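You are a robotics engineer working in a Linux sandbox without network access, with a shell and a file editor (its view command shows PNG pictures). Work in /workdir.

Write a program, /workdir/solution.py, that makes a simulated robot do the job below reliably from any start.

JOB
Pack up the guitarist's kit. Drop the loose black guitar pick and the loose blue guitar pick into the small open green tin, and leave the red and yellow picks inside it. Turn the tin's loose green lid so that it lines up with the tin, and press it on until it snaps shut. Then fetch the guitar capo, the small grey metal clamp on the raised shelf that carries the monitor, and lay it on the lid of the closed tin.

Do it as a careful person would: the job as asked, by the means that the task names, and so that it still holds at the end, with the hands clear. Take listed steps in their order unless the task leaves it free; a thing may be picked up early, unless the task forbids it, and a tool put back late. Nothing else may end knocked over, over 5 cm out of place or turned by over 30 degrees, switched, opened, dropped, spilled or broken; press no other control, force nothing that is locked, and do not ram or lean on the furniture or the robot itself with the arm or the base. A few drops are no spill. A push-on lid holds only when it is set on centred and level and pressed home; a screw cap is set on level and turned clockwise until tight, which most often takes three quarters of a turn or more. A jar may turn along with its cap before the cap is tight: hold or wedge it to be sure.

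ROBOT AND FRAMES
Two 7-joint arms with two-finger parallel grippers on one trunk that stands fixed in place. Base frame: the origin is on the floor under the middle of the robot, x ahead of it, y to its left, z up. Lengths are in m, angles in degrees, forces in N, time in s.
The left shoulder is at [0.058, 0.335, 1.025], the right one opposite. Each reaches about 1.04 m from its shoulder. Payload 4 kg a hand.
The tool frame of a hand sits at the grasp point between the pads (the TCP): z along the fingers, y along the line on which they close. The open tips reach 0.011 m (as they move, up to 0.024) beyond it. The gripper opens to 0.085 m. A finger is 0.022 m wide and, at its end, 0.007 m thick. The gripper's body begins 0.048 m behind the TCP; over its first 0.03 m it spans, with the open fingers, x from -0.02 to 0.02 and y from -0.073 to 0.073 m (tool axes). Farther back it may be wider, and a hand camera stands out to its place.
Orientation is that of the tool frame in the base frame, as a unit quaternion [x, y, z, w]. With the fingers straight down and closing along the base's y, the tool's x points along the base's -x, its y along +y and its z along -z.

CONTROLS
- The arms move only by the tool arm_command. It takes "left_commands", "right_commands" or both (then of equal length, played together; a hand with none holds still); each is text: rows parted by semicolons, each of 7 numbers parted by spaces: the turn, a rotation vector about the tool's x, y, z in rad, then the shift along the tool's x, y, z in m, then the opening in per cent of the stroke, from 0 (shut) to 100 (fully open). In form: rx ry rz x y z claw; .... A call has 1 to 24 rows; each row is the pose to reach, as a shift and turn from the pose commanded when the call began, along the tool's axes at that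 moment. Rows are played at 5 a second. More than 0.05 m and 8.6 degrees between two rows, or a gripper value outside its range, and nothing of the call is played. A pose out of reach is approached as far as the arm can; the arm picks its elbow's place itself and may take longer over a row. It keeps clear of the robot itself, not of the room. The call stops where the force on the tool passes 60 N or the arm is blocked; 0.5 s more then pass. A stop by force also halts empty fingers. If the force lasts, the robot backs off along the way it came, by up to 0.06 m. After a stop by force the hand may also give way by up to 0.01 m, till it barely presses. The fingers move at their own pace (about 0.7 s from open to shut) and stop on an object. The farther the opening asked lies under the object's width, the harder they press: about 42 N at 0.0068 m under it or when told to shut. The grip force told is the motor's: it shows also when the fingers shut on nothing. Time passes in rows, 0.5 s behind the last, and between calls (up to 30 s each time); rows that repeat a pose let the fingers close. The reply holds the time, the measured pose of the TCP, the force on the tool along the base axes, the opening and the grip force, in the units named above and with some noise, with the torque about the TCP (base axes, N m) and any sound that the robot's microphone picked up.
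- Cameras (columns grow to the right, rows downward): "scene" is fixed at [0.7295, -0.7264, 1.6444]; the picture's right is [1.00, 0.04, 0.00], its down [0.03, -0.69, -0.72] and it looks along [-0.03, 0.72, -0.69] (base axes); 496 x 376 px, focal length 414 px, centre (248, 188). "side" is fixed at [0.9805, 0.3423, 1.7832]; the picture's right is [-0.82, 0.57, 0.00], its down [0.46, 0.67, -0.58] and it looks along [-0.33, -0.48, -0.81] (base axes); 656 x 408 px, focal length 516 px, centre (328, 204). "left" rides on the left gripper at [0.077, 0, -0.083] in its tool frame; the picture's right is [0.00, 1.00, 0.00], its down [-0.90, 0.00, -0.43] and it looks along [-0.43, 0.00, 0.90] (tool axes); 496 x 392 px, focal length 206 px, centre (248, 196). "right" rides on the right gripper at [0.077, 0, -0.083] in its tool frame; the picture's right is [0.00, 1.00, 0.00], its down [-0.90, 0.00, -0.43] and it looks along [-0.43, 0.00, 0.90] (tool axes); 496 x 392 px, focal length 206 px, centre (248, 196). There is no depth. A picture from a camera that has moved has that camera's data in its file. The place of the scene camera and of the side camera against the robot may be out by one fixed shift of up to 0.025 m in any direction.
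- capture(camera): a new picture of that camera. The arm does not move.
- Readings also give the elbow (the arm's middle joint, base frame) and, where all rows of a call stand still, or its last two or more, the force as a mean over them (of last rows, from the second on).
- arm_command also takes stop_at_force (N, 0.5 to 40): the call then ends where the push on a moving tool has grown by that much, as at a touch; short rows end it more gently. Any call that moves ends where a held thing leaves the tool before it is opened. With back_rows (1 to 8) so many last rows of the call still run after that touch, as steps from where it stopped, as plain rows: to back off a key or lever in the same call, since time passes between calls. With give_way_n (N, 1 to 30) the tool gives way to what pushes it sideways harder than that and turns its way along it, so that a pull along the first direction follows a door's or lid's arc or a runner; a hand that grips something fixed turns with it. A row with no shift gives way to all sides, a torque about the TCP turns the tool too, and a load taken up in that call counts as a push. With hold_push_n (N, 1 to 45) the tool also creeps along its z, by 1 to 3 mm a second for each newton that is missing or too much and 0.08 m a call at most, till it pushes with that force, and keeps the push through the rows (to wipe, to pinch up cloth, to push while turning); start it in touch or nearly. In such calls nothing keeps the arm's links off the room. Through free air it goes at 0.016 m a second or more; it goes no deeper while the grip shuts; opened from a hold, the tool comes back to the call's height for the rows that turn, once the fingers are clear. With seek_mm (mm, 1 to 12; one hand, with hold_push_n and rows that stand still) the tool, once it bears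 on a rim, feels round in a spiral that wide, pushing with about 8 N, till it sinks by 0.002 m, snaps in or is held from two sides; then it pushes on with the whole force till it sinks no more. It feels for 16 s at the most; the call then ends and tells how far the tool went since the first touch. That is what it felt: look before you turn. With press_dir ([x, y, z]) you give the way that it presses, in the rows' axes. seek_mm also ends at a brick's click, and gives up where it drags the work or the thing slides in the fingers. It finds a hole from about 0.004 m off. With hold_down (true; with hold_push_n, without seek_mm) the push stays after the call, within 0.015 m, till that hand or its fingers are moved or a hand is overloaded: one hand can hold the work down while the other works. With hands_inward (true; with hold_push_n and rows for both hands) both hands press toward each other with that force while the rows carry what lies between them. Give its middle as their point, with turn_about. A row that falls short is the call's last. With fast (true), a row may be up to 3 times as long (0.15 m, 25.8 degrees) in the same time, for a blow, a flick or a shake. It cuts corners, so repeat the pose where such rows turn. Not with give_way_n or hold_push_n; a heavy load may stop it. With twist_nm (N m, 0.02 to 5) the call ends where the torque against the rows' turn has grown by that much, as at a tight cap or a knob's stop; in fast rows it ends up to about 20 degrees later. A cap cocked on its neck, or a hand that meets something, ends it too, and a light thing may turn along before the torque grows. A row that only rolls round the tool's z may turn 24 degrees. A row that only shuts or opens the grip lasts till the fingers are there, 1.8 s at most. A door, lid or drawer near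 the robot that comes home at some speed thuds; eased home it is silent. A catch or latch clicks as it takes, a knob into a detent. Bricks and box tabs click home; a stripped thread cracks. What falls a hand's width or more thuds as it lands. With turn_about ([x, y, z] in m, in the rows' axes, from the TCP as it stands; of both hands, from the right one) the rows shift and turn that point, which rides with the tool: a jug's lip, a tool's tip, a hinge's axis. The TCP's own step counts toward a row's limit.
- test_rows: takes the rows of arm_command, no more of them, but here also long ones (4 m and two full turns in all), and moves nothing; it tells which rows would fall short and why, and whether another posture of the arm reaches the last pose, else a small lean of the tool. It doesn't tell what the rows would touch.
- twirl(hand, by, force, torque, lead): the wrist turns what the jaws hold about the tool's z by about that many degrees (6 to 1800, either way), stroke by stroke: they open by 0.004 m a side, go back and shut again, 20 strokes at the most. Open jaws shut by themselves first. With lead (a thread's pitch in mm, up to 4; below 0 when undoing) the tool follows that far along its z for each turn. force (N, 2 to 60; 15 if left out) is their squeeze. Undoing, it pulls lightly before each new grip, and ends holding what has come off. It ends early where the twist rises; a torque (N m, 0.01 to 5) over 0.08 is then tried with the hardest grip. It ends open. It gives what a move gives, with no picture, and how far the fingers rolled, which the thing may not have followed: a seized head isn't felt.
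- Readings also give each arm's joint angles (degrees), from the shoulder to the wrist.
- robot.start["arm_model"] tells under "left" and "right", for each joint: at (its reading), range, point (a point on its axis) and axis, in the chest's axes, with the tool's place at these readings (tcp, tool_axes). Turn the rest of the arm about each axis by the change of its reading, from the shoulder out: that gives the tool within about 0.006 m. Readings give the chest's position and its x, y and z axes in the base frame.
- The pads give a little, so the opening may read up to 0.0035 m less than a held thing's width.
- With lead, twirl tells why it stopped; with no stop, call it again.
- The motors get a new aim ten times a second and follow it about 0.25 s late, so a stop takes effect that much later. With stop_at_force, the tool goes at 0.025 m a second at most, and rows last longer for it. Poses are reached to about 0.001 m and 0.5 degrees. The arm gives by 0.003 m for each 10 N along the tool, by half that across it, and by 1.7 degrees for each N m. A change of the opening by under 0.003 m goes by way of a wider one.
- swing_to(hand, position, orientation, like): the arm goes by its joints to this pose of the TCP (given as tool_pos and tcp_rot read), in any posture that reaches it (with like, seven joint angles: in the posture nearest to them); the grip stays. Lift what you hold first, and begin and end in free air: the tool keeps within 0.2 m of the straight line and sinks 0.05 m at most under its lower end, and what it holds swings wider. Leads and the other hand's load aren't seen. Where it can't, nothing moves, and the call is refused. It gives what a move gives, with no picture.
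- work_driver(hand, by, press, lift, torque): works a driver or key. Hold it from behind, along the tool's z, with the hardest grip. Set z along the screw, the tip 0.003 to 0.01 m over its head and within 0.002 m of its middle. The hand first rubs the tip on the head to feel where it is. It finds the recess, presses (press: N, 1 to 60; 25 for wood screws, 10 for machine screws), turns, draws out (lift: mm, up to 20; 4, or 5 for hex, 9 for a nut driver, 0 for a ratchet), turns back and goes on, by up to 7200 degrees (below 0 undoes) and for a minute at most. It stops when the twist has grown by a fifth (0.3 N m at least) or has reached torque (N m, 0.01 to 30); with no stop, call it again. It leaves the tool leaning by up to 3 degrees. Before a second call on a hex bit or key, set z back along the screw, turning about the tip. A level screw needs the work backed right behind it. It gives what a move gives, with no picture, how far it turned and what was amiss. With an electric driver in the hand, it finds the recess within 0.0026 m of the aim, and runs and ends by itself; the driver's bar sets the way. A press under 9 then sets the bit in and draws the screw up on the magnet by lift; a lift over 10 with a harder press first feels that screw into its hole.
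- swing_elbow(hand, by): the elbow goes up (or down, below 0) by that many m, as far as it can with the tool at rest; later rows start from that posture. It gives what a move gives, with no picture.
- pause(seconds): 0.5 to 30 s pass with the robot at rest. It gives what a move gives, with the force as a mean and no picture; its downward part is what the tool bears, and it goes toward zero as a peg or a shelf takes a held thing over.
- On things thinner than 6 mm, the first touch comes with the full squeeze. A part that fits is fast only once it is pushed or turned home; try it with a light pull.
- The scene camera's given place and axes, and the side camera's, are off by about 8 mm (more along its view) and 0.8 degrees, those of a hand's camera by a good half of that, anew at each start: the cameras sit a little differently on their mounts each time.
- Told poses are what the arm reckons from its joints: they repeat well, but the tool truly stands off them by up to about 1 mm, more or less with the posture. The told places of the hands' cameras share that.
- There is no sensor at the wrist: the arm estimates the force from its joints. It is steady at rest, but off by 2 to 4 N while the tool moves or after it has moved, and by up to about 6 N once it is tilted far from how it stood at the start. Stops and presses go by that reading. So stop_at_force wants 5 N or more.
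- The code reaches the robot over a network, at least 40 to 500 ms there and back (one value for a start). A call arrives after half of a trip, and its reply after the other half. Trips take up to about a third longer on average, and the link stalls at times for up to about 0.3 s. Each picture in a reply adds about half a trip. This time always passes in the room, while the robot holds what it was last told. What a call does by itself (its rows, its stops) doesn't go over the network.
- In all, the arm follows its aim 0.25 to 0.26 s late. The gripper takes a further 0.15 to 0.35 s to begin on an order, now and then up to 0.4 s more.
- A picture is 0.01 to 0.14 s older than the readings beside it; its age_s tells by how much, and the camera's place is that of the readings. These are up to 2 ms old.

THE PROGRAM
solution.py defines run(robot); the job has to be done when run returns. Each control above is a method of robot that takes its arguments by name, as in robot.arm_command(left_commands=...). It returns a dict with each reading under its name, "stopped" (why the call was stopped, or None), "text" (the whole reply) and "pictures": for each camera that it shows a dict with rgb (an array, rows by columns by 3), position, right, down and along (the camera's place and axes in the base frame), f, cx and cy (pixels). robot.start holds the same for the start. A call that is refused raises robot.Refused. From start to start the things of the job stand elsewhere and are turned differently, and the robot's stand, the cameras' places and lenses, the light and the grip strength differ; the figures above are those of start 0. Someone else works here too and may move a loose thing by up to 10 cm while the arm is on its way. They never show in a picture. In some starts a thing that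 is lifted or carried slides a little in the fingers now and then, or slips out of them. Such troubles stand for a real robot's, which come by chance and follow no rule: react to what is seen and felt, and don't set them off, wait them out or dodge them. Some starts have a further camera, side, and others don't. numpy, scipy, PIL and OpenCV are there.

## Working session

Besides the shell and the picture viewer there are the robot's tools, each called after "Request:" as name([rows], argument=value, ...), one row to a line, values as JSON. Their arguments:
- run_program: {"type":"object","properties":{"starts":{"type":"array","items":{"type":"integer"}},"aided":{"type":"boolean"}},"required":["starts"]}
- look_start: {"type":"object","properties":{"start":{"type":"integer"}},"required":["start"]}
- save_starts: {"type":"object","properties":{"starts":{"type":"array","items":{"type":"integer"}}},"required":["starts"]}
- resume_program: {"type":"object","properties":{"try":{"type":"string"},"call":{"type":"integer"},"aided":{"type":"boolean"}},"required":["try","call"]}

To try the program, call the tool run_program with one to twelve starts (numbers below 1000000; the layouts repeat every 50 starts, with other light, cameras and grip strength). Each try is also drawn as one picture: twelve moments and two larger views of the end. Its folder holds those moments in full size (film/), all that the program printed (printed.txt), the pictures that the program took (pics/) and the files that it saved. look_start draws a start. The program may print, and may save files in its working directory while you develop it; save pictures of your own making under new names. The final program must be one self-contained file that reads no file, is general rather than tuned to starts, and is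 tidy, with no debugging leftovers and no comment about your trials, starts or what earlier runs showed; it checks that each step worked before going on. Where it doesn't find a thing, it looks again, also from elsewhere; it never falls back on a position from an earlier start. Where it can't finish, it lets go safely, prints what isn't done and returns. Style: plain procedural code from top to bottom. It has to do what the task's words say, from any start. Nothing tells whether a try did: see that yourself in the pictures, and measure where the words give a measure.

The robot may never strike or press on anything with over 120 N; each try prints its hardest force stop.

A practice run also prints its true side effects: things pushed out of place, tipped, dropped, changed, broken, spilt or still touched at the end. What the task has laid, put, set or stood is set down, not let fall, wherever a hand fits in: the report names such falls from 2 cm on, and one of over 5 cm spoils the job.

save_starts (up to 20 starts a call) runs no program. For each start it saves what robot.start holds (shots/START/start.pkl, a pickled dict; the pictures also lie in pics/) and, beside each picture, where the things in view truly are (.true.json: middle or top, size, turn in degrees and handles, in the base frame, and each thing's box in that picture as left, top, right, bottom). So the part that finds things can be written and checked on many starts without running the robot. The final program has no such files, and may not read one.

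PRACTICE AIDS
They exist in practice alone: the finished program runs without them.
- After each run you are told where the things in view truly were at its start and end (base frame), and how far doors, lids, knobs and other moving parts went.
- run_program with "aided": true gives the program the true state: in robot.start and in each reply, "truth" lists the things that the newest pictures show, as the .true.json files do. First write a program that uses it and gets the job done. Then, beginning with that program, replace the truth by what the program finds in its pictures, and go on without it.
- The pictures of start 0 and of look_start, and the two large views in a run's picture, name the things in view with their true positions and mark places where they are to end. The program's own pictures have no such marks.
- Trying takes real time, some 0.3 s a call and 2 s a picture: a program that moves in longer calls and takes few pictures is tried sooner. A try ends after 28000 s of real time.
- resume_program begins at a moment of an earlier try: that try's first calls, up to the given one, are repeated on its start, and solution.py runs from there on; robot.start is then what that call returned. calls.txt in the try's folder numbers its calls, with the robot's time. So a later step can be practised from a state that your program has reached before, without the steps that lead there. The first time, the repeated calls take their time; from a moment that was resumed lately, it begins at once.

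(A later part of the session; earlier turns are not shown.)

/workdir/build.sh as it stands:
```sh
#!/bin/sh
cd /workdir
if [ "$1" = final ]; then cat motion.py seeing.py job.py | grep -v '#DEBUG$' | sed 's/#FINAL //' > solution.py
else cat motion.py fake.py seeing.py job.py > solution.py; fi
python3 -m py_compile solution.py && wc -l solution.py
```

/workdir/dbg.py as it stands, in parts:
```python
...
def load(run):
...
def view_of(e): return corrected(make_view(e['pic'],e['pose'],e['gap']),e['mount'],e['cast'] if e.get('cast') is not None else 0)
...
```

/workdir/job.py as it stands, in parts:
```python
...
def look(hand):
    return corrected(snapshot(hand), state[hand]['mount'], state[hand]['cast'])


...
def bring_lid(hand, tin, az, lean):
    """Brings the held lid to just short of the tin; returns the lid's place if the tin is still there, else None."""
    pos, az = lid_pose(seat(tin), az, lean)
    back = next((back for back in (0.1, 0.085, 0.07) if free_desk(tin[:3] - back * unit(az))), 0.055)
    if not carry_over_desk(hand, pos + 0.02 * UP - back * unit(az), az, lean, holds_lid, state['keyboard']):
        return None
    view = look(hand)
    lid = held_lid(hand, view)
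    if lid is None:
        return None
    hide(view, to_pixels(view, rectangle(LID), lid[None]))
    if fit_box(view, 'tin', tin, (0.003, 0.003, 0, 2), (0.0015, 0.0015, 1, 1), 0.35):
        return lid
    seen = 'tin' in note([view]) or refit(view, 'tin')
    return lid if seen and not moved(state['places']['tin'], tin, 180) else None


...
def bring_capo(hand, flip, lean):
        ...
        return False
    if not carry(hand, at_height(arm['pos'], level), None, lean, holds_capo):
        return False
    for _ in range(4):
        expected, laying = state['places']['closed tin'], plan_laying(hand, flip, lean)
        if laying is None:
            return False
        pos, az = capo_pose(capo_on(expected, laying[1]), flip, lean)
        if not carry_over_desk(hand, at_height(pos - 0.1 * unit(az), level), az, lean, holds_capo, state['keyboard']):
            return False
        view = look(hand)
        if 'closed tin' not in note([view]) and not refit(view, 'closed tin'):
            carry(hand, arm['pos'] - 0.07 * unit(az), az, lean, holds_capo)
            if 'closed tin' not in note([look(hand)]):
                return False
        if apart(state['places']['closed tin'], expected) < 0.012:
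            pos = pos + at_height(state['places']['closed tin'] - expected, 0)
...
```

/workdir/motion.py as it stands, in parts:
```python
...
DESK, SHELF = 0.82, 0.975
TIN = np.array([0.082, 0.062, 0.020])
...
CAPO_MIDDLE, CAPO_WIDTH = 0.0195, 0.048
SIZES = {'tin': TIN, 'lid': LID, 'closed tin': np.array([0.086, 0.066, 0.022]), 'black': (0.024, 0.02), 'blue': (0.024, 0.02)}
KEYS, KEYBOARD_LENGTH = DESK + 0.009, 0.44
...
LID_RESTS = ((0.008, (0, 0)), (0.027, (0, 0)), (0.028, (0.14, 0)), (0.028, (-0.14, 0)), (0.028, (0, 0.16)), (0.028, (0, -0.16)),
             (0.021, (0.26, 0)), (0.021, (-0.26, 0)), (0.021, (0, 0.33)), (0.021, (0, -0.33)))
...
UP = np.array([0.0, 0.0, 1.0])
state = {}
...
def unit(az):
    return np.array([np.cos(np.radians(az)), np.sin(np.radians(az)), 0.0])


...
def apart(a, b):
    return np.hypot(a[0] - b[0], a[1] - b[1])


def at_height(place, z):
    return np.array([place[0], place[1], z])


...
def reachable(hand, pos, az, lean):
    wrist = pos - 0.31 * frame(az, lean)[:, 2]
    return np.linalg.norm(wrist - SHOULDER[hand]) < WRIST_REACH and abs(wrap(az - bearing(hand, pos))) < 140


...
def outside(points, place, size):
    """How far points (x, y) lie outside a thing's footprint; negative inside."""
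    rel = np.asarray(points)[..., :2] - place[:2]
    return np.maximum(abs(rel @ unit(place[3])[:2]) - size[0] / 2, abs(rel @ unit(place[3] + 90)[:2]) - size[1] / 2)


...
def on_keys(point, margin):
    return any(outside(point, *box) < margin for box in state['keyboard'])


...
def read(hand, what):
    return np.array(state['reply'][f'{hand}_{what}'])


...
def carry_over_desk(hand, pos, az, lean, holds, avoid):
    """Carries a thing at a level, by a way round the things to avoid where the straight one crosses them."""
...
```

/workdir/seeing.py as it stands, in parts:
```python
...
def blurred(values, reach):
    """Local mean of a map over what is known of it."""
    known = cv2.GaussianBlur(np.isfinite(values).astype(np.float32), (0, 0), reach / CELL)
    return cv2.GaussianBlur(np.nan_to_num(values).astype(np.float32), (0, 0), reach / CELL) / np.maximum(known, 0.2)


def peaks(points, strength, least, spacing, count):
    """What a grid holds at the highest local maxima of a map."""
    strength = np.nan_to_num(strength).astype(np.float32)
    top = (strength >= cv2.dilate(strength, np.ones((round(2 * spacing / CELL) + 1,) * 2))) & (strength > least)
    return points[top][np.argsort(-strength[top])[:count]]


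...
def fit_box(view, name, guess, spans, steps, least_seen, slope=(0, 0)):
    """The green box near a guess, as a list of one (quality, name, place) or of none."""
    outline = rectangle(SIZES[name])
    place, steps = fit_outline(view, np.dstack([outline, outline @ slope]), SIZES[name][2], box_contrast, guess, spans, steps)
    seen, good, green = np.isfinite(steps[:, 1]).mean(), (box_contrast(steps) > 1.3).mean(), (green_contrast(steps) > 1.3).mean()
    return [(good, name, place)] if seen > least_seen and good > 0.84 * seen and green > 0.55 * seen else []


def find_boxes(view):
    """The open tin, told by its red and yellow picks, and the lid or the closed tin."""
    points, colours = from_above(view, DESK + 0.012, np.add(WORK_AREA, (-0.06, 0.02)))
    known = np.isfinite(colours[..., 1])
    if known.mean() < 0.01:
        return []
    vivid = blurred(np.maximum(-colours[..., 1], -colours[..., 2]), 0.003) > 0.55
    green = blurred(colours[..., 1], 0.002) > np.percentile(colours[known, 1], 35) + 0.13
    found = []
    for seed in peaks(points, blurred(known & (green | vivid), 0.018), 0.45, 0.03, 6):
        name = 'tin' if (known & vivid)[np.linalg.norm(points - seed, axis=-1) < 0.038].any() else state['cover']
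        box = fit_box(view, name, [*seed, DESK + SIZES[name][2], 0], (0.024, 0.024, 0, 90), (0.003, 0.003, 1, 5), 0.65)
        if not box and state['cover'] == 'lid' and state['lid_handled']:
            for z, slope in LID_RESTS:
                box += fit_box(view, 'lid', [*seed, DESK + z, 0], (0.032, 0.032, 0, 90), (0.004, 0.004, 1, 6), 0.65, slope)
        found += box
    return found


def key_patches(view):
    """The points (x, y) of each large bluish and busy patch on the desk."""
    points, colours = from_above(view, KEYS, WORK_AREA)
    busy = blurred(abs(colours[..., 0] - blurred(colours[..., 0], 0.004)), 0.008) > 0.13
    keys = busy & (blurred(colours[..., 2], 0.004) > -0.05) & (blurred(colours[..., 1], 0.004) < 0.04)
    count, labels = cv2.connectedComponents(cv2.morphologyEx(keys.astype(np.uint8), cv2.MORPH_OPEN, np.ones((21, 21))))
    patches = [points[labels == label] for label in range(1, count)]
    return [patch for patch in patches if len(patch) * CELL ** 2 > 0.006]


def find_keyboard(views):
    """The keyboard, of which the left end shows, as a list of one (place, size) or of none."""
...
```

View /workdir/v/a.png

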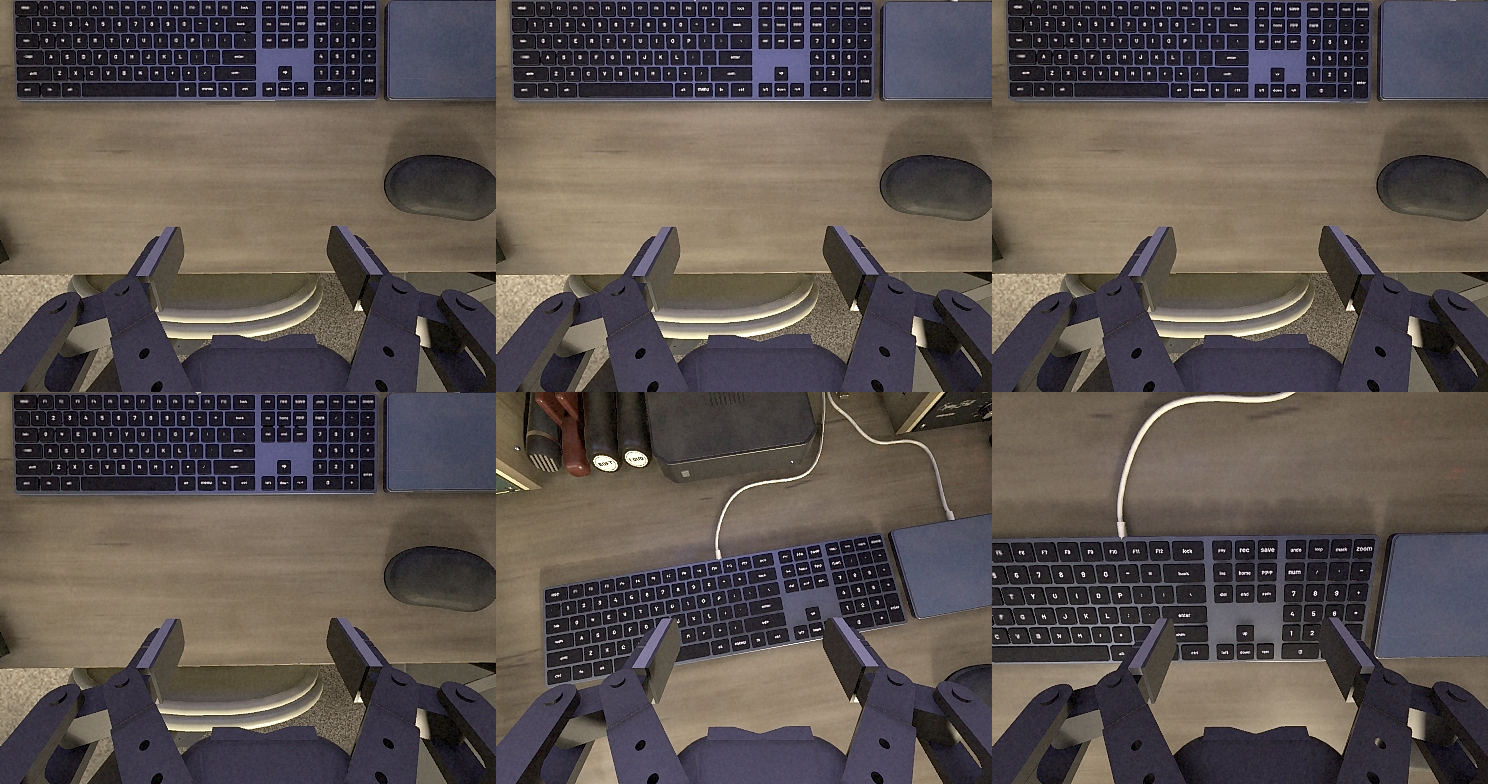

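```bash
cd /workdir; for f in motion seeing job; do cp $f.py ${f}_064.py; done
python3 - <<'E'
import re
s=open('seeing.py').read()
old=s[s.index("    vivid = blurred(np.maximum"):s.index("def key_patches")]
new='''    vivid = known & (blurred(np.maximum(-colours[..., 1], -colours[..., 2]), 0.003) > 0.55)
    green = known & (blurred(colours[..., 1], 0.002) > np.percentile(colours[known, 1], 35) + 0.13)
    found = []
    for seed in peaks(points, blurred(green | vivid, 0.018), 0.45, 0.03, 6):
        name = 'tin' if vivid[np.linalg.norm(points - seed, axis=-1) < 0.038].any() else state['cover']
        box = fit_box(view, name, [*seed, DESK + SIZES[name][2], 0], (0.024, 0.024, 0, 90), (0.003, 0.003, 1, 5), 0.65)
        if box and name == 'tin' and not vivid[outside(points, box[0][2], TIN) < -0.006].any():
            box = []
        if not box and state['cover'] == 'lid' and state['lid_handled']:
            for z, slope in LID_RESTS:
                box += fit_box(view, 'lid', [*seed, DESK + z, 0], (0.032, 0.032, 0, 90), (0.004, 0.004, 1, 6), 0.65, slope)
        found += box
    return [box for box in found if not on_keys(box[2], 0)]


'''
s=s.replace(old,new)
open('seeing.py','w').write(s)

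m=open('motion.py').read()
m+='''

def stand_off(hand, pos, az, lean):
    """A pose short of this one and facing it, from which the place is seen past a thing held well over the desk."""
    options = []
    for aside in range(-120, 121, 15):
        spot, heading = pos - 0.1 * unit(az + aside), az + 0.4 * aside
        cost = abs(aside) / 100 + 3 * apart(spot, state[hand]['pos']) + 40 * max(0, 0.55 - spot[0]) + 3 * on_keys(spot, 0.03)
        options.append((cost + 5 * (not reachable(hand, spot, heading, lean)), spot, heading))
    return min(options, key=lambda option: option[0])[1:]
'''
open('motion.py','w').write(m)

j=open('job.py').read()
old=j[j.index("    back = next((back for back in (0.1, 0.085"):j.index("        return None\n    view = look(hand)\n    lid = held_lid")]
j=j.replace(old,"    if not carry_over_desk(hand, *stand_off(hand, pos + 0.02 * UP, az, lean), lean, holds_lid, state['keyboard']):\n")
j=j.replace("if not carry_over_desk(hand, at_height(pos - 0.1 * unit(az), level), az, lean, holds_capo, state['keyboard']):","if not carry_over_desk(hand, *stand_off(hand, at_height(pos, level), az, lean), lean, holds_capo, state['keyboard']):")
open('job.py','w').write(j)
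E
./build.sh; cat > t44.py <<'E'
exec(open('/workdir/dbg.py').read())
L=load('064_start85'); state['lid_handled']=True
state['keyboard']=find_keyboard([view_of(e) for e in L[:6]])
for i in list(range(15,31))+[37,39,40,42,45,53]:
    print(i,[(round(q,2),n,p) for q,n,p in sorted(find_boxes(view_of(L[i])),key=lambda s:-s[0])[:3]])
E
python3 t44.py; python3 - <<'E'
import glob,json
P=[]
for d in sorted(glob.glob('/workdir/shots/*')):
    for f in glob.glob(d+'/pics/*scene*.true.json')+glob.glob(d+'/*scene*.true.json'):
        T=json.load(open(f)); T=T if isinstance(T,list) else T.get('things',T)
        for t in T:
            if t['name']=='pick tin': P.append((int(d.split('/')[-1]),t['centre'][:2],t['yaw']-90))
for p in sorted(P,key=lambda p:p[1][0]): print(p,end='; ')
E
```

```text
1345 solution.py
15 []
16 [(np.float64(0.81), 'tin', array([ 0.5386, -0.0485,  0.84  , 23.5938]))]
17 [(np.float64(1.0), 'tin', array([ 0.5402, -0.0481,  0.84  , 23.2812]))]
18 [(np.float64(1.0), 'lid', array([0.6312, 0.1997, 0.828 , 0.    ]))]
19 [(np.float64(0.92), 'lid', array([ 0.5154, -0.0147,  0.841 , 22.125 ])), (np.float64(0.89), 'lid', array([ 0.5151, -0.018 ,  0.841 , 21.1875])), (np.float64(0.87), 'lid', array([ 0.5186, -0.0147,  0.828 , 25.6875]))]
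20 [(np.float64(0.87), 'lid', array([ 0.518 , -0.0164,  0.841 , 26.25  ]))]
21 []
22 [(np.float64(0.92), 'lid', array([ 0.5154, -0.015 ,  0.841 , 22.5   ])), (np.float64(0.87), 'lid', array([ 0.5189, -0.0147,  0.828 , 26.25  ])), (np.float64(0.84), 'lid', array([ 0.515 , -0.0189,  0.841 , 20.625 ]))]
23 [(np.float64(0.87), 'lid', array([ 0.5148, -0.0175,  0.841 , 26.25  ]))]
24 [(np.float64(0.89), 'lid', array([ 0.5139, -0.0134,  0.841 , 22.875 ])), (np.float64(0.87), 'lid', array([ 0.5168, -0.0131,  0.828 , 27.1875]))]
25 [(np.float64(0.89), 'lid', array([ 0.509 , -0.0147,  0.828 , 21.1875]))]
26 [(np.float64(0.84), 'lid', array([ 0.513 , -0.0156,  0.828 , 24.75  ]))]
27 [(np.float64(1.0), 'tin', array([ 0.5404, -0.0483,  0.84  , 22.9688]))]
28 [(np.float64(0.94), 'tin', array([ 0.5396, -0.0492,  0.84  , 23.4375]))]
29 [(np.float64(1.0), 'tin', array([ 0.5389, -0.051 ,  0.84  , 23.125 ]))]
30 [(np.float64(1.0), 'tin', array([ 0.5407, -0.0466,  0.84  , 24.375 ]))]
37 []
39 []
40 []
42 []
45 []
53 []
(116, [0.532, 0.055], -39.0); (16, [0.532, 0.055], -39.0); (166, [0.532, 0.055], -39.0); (216, [0.532, 0.055], -39.0); (131, [0.539, -0.011], -269.0); (181, [0.539, -0.011], -269.0); (185, [0.539, -0.049], -157.0); (231, [0.539, -0.011], -269.0); (235, [0.539, -0.049], -157.0); (31, [0.539, -0.011], -269.0); (35, [0.539, -0.049], -157.0); (0, [0.542, 0.092], -86.0); (150, [0.542, 0.092], -86.0); (200, [0.542, 0.092], -86.0); (159, [0.551, 0.043], -71.0); (209, [0.551, 0.043], -71.0); (9, [0.551, 0.043], -71.0); (125, [0.554, 0.026], 18.0); (175, [0.554, 0.026], 18.0); (225, [0.554, 0.026], 18.0); (25, [0.554, 0.026], 18.0); (10, [0.557, 0.021], 7.0); (110, [0.557, 0.021], 7.0); (160, [0.557, 0.021], 7.0); (210, [0.557, 0.021], 7.0); (1, [0.559, 0.043], 65.0); (151, [0.559, 0.043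], 65.0); (201, [0.559, 0.043], 65.0); (189, [0.569, 0.003], -123.0); (239, [0.569, 0.003], -123.0); (39, [0.569, 0.003], -123.0); (119, [0.574, 0.046], -87.0); (169, [0.574, 0.046], -87.0); (19, [0.574, 0.046], -87.0); (219, [0.574, 0.046], -86.0); (114, [0.597, 0.014], -67.0); (14, [0.597, 0.014], -67.0); (164, [0.597, 0.014], -67.0); (214, [0.597, 0.014], -67.0); (129, [0.602, 0.082], -3.0); (179, [0.602, 0.082], -3.0); (229, [0.602, 0.082], -3.0); (29, [0.602, 0.082], -3.0); (130, [0.608, 0.032], -74.0); (180, [0.608, 0.032], -74.0); (230, [0.608, 0.032], -74.0); (30, [0.608, 0.032], -74.0); (183, [0.61, -0.03], -203.0); (233, [0.61, -0.03], -203.0); (33, [0.61, -0.03], -203.0); (115, [0.629, -0.061], -88.0); (15, [0.629, -0.061], -88.0); (165, [0.629, -0.061], -88.0); (215, [0.629, -0.061], -88.0); (127, [0.634, 0.3], -215.0); (177, [0.634, 0.3], -215.0); (227, [0.634, 0.3], -215.0); (27, [0.634, 0.3], -215.0); (157, [0.663, 0.051], -61.0); (207, [0.663, 0.051], -61.0); (7, [0.663, 0.051], -61.0); (122, [0.671, -0.014], -121.0); (172, [0.671, -0.014], -121.0); (22, [0.671, -0.014], -121.0); (222, [0.671, -0.014], -121.0); (187, [0.673, 0.106], -103.0); (237, [0.673, 0.106], -103.0); (37, [0.673, 0.106], -103.0); (156, [0.684, 0.073], -114.0); (206, [0.684, 0.073], -114.0); (6, [0.684, 0.073], -114.0); (128, [0.687, -0.022], -163.0); (178, [0.687, -0.022], -163.0); (228, [0.687, -0.022], -163.0); (28, [0.687, -0.022], -163.0); (126, [0.695, 0.016], -163.0); (176, [0.695, 0.016], -163.0); (226, [0.695, 0.016], -162.0); (26, [0.695, 0.016], -163.0); (124, [0.697, -0.025], 82.0); (174, [0.697, -0.025], 83.0); (224, [0.697, -0.025], 82.0); (24, [0.697, -0.025], 83.0); (158, [0.698, 0.0], 13.0); (208, [0.698, 0.0], 13.0); (8, [0.698, 0.0], 13.0); (11, [0.709, 0.066], -95.0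); (161, [0.709, 0.066], -95.0); (211, [0.709, 0.066], -95.0); (118, [0.734, 0.073], -52.0); (121, [0.734, 0.078], -202.0); (168, [0.734, 0.073], -52.0); (171, [0.734, 0.078], -202.0); (18, [0.734, 0.073], -52.0); (21, [0.734, 0.078], -202.0); (218, [0.734, 0.073], -52.0); (221, [0.734, 0.078], -202.0); (153, [0.737, -0.06], 40.0); (203, [0.737, -0.06], 40.0); (3, [0.737, -0.06], 40.0); (120, [0.749, 0.109], -71.0); (170, [0.749, 0.109], -71.0); (20, [0.749, 0.109], -71.0); (220, [0.749, 0.109], -71.0); (117, [0.753, -0.007], -75.0); (167, [0.753, -0.007], -75.0); (17, [0.753, -0.007], -75.0); (217, [0.753, -0.007], -75.0); (154, [0.766, 0.043], 90.0); (204, [0.766, 0.043], 90.0); (4, [0.766, 0.043], 90.0); (184, [0.768, 0.001], -260.0); (234, [0.768, 0.001], -260.0); (34, [0.768, 0.001], -260.0); (186, [0.771, 0.192], 11.0); (236, [0.771, 0.192], 11.0); (36, [0.771, 0.192], 11.0); (123, [0.782, 0.187], -56.0); (173, [0.782, 0.187], -56.0); (223, [0.782, 0.187], -56.0); (23, [0.782, 0.187], -56.0); (182, [0.784, 0.123], -68.0); (232, [0.784, 0.123], -68.0); (32, [0.784, 0.123], -68.0); (155, [0.79, -0.012], -120.0); (205, [0.79, -0.012], -120.0); (5, [0.79, -0.012], -120.0); (12, [0.808, 0.072], -193.0); (162, [0.808, 0.072], -193.0); (212, [0.808, 0.072], -193.0); (188, [0.809, -0.03], -266.0); (238, [0.809, -0.03], -266.0); (38, [0.809, -0.03], -266.0); (152, [0.82, 0.108], -122.0); (2, [0.82, 0.108], -122.0); (202, [0.82, 0.108], -122.0); (113, [0.825, 0.004], 5.0); (13, [0.825, 0.004], 5.0); (163, [0.825, 0.004], 5.0); (213, [0.825, 0.004], 5.0); 
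```

```bash
cd /workdir; cat > t45.py <<'E'
exec(open('/workdir/dbg.py').read())
src=open('seeing_064.py').read(); src=src[src.index('def find_boxes'):src.index('def key_patches')].replace('find_boxes','old_boxes'); exec(src)
n=d_=0
for d in sorted(glob.glob('/workdir/runs/064*'))[:8]:
    L=load(d); state['keyboard']=find_keyboard([view_of(e) for e in L[:6]])
    for i,e in enumerate(L[:30]):
        if 'closed tin' in e['places']: break
        v=view_of(e); a=[b[1] for b in old_boxes(v)]; b=[b[1] for b in find_boxes(v)]; n+=1
        if a!=b: print(d,i,e['tag'],a,b); d_+=1
print(n,d_)
E
time python3 t45.py
```

```text
148 0
real	3m16.465s
user	2m43.177s
sys	0m13.715s
```

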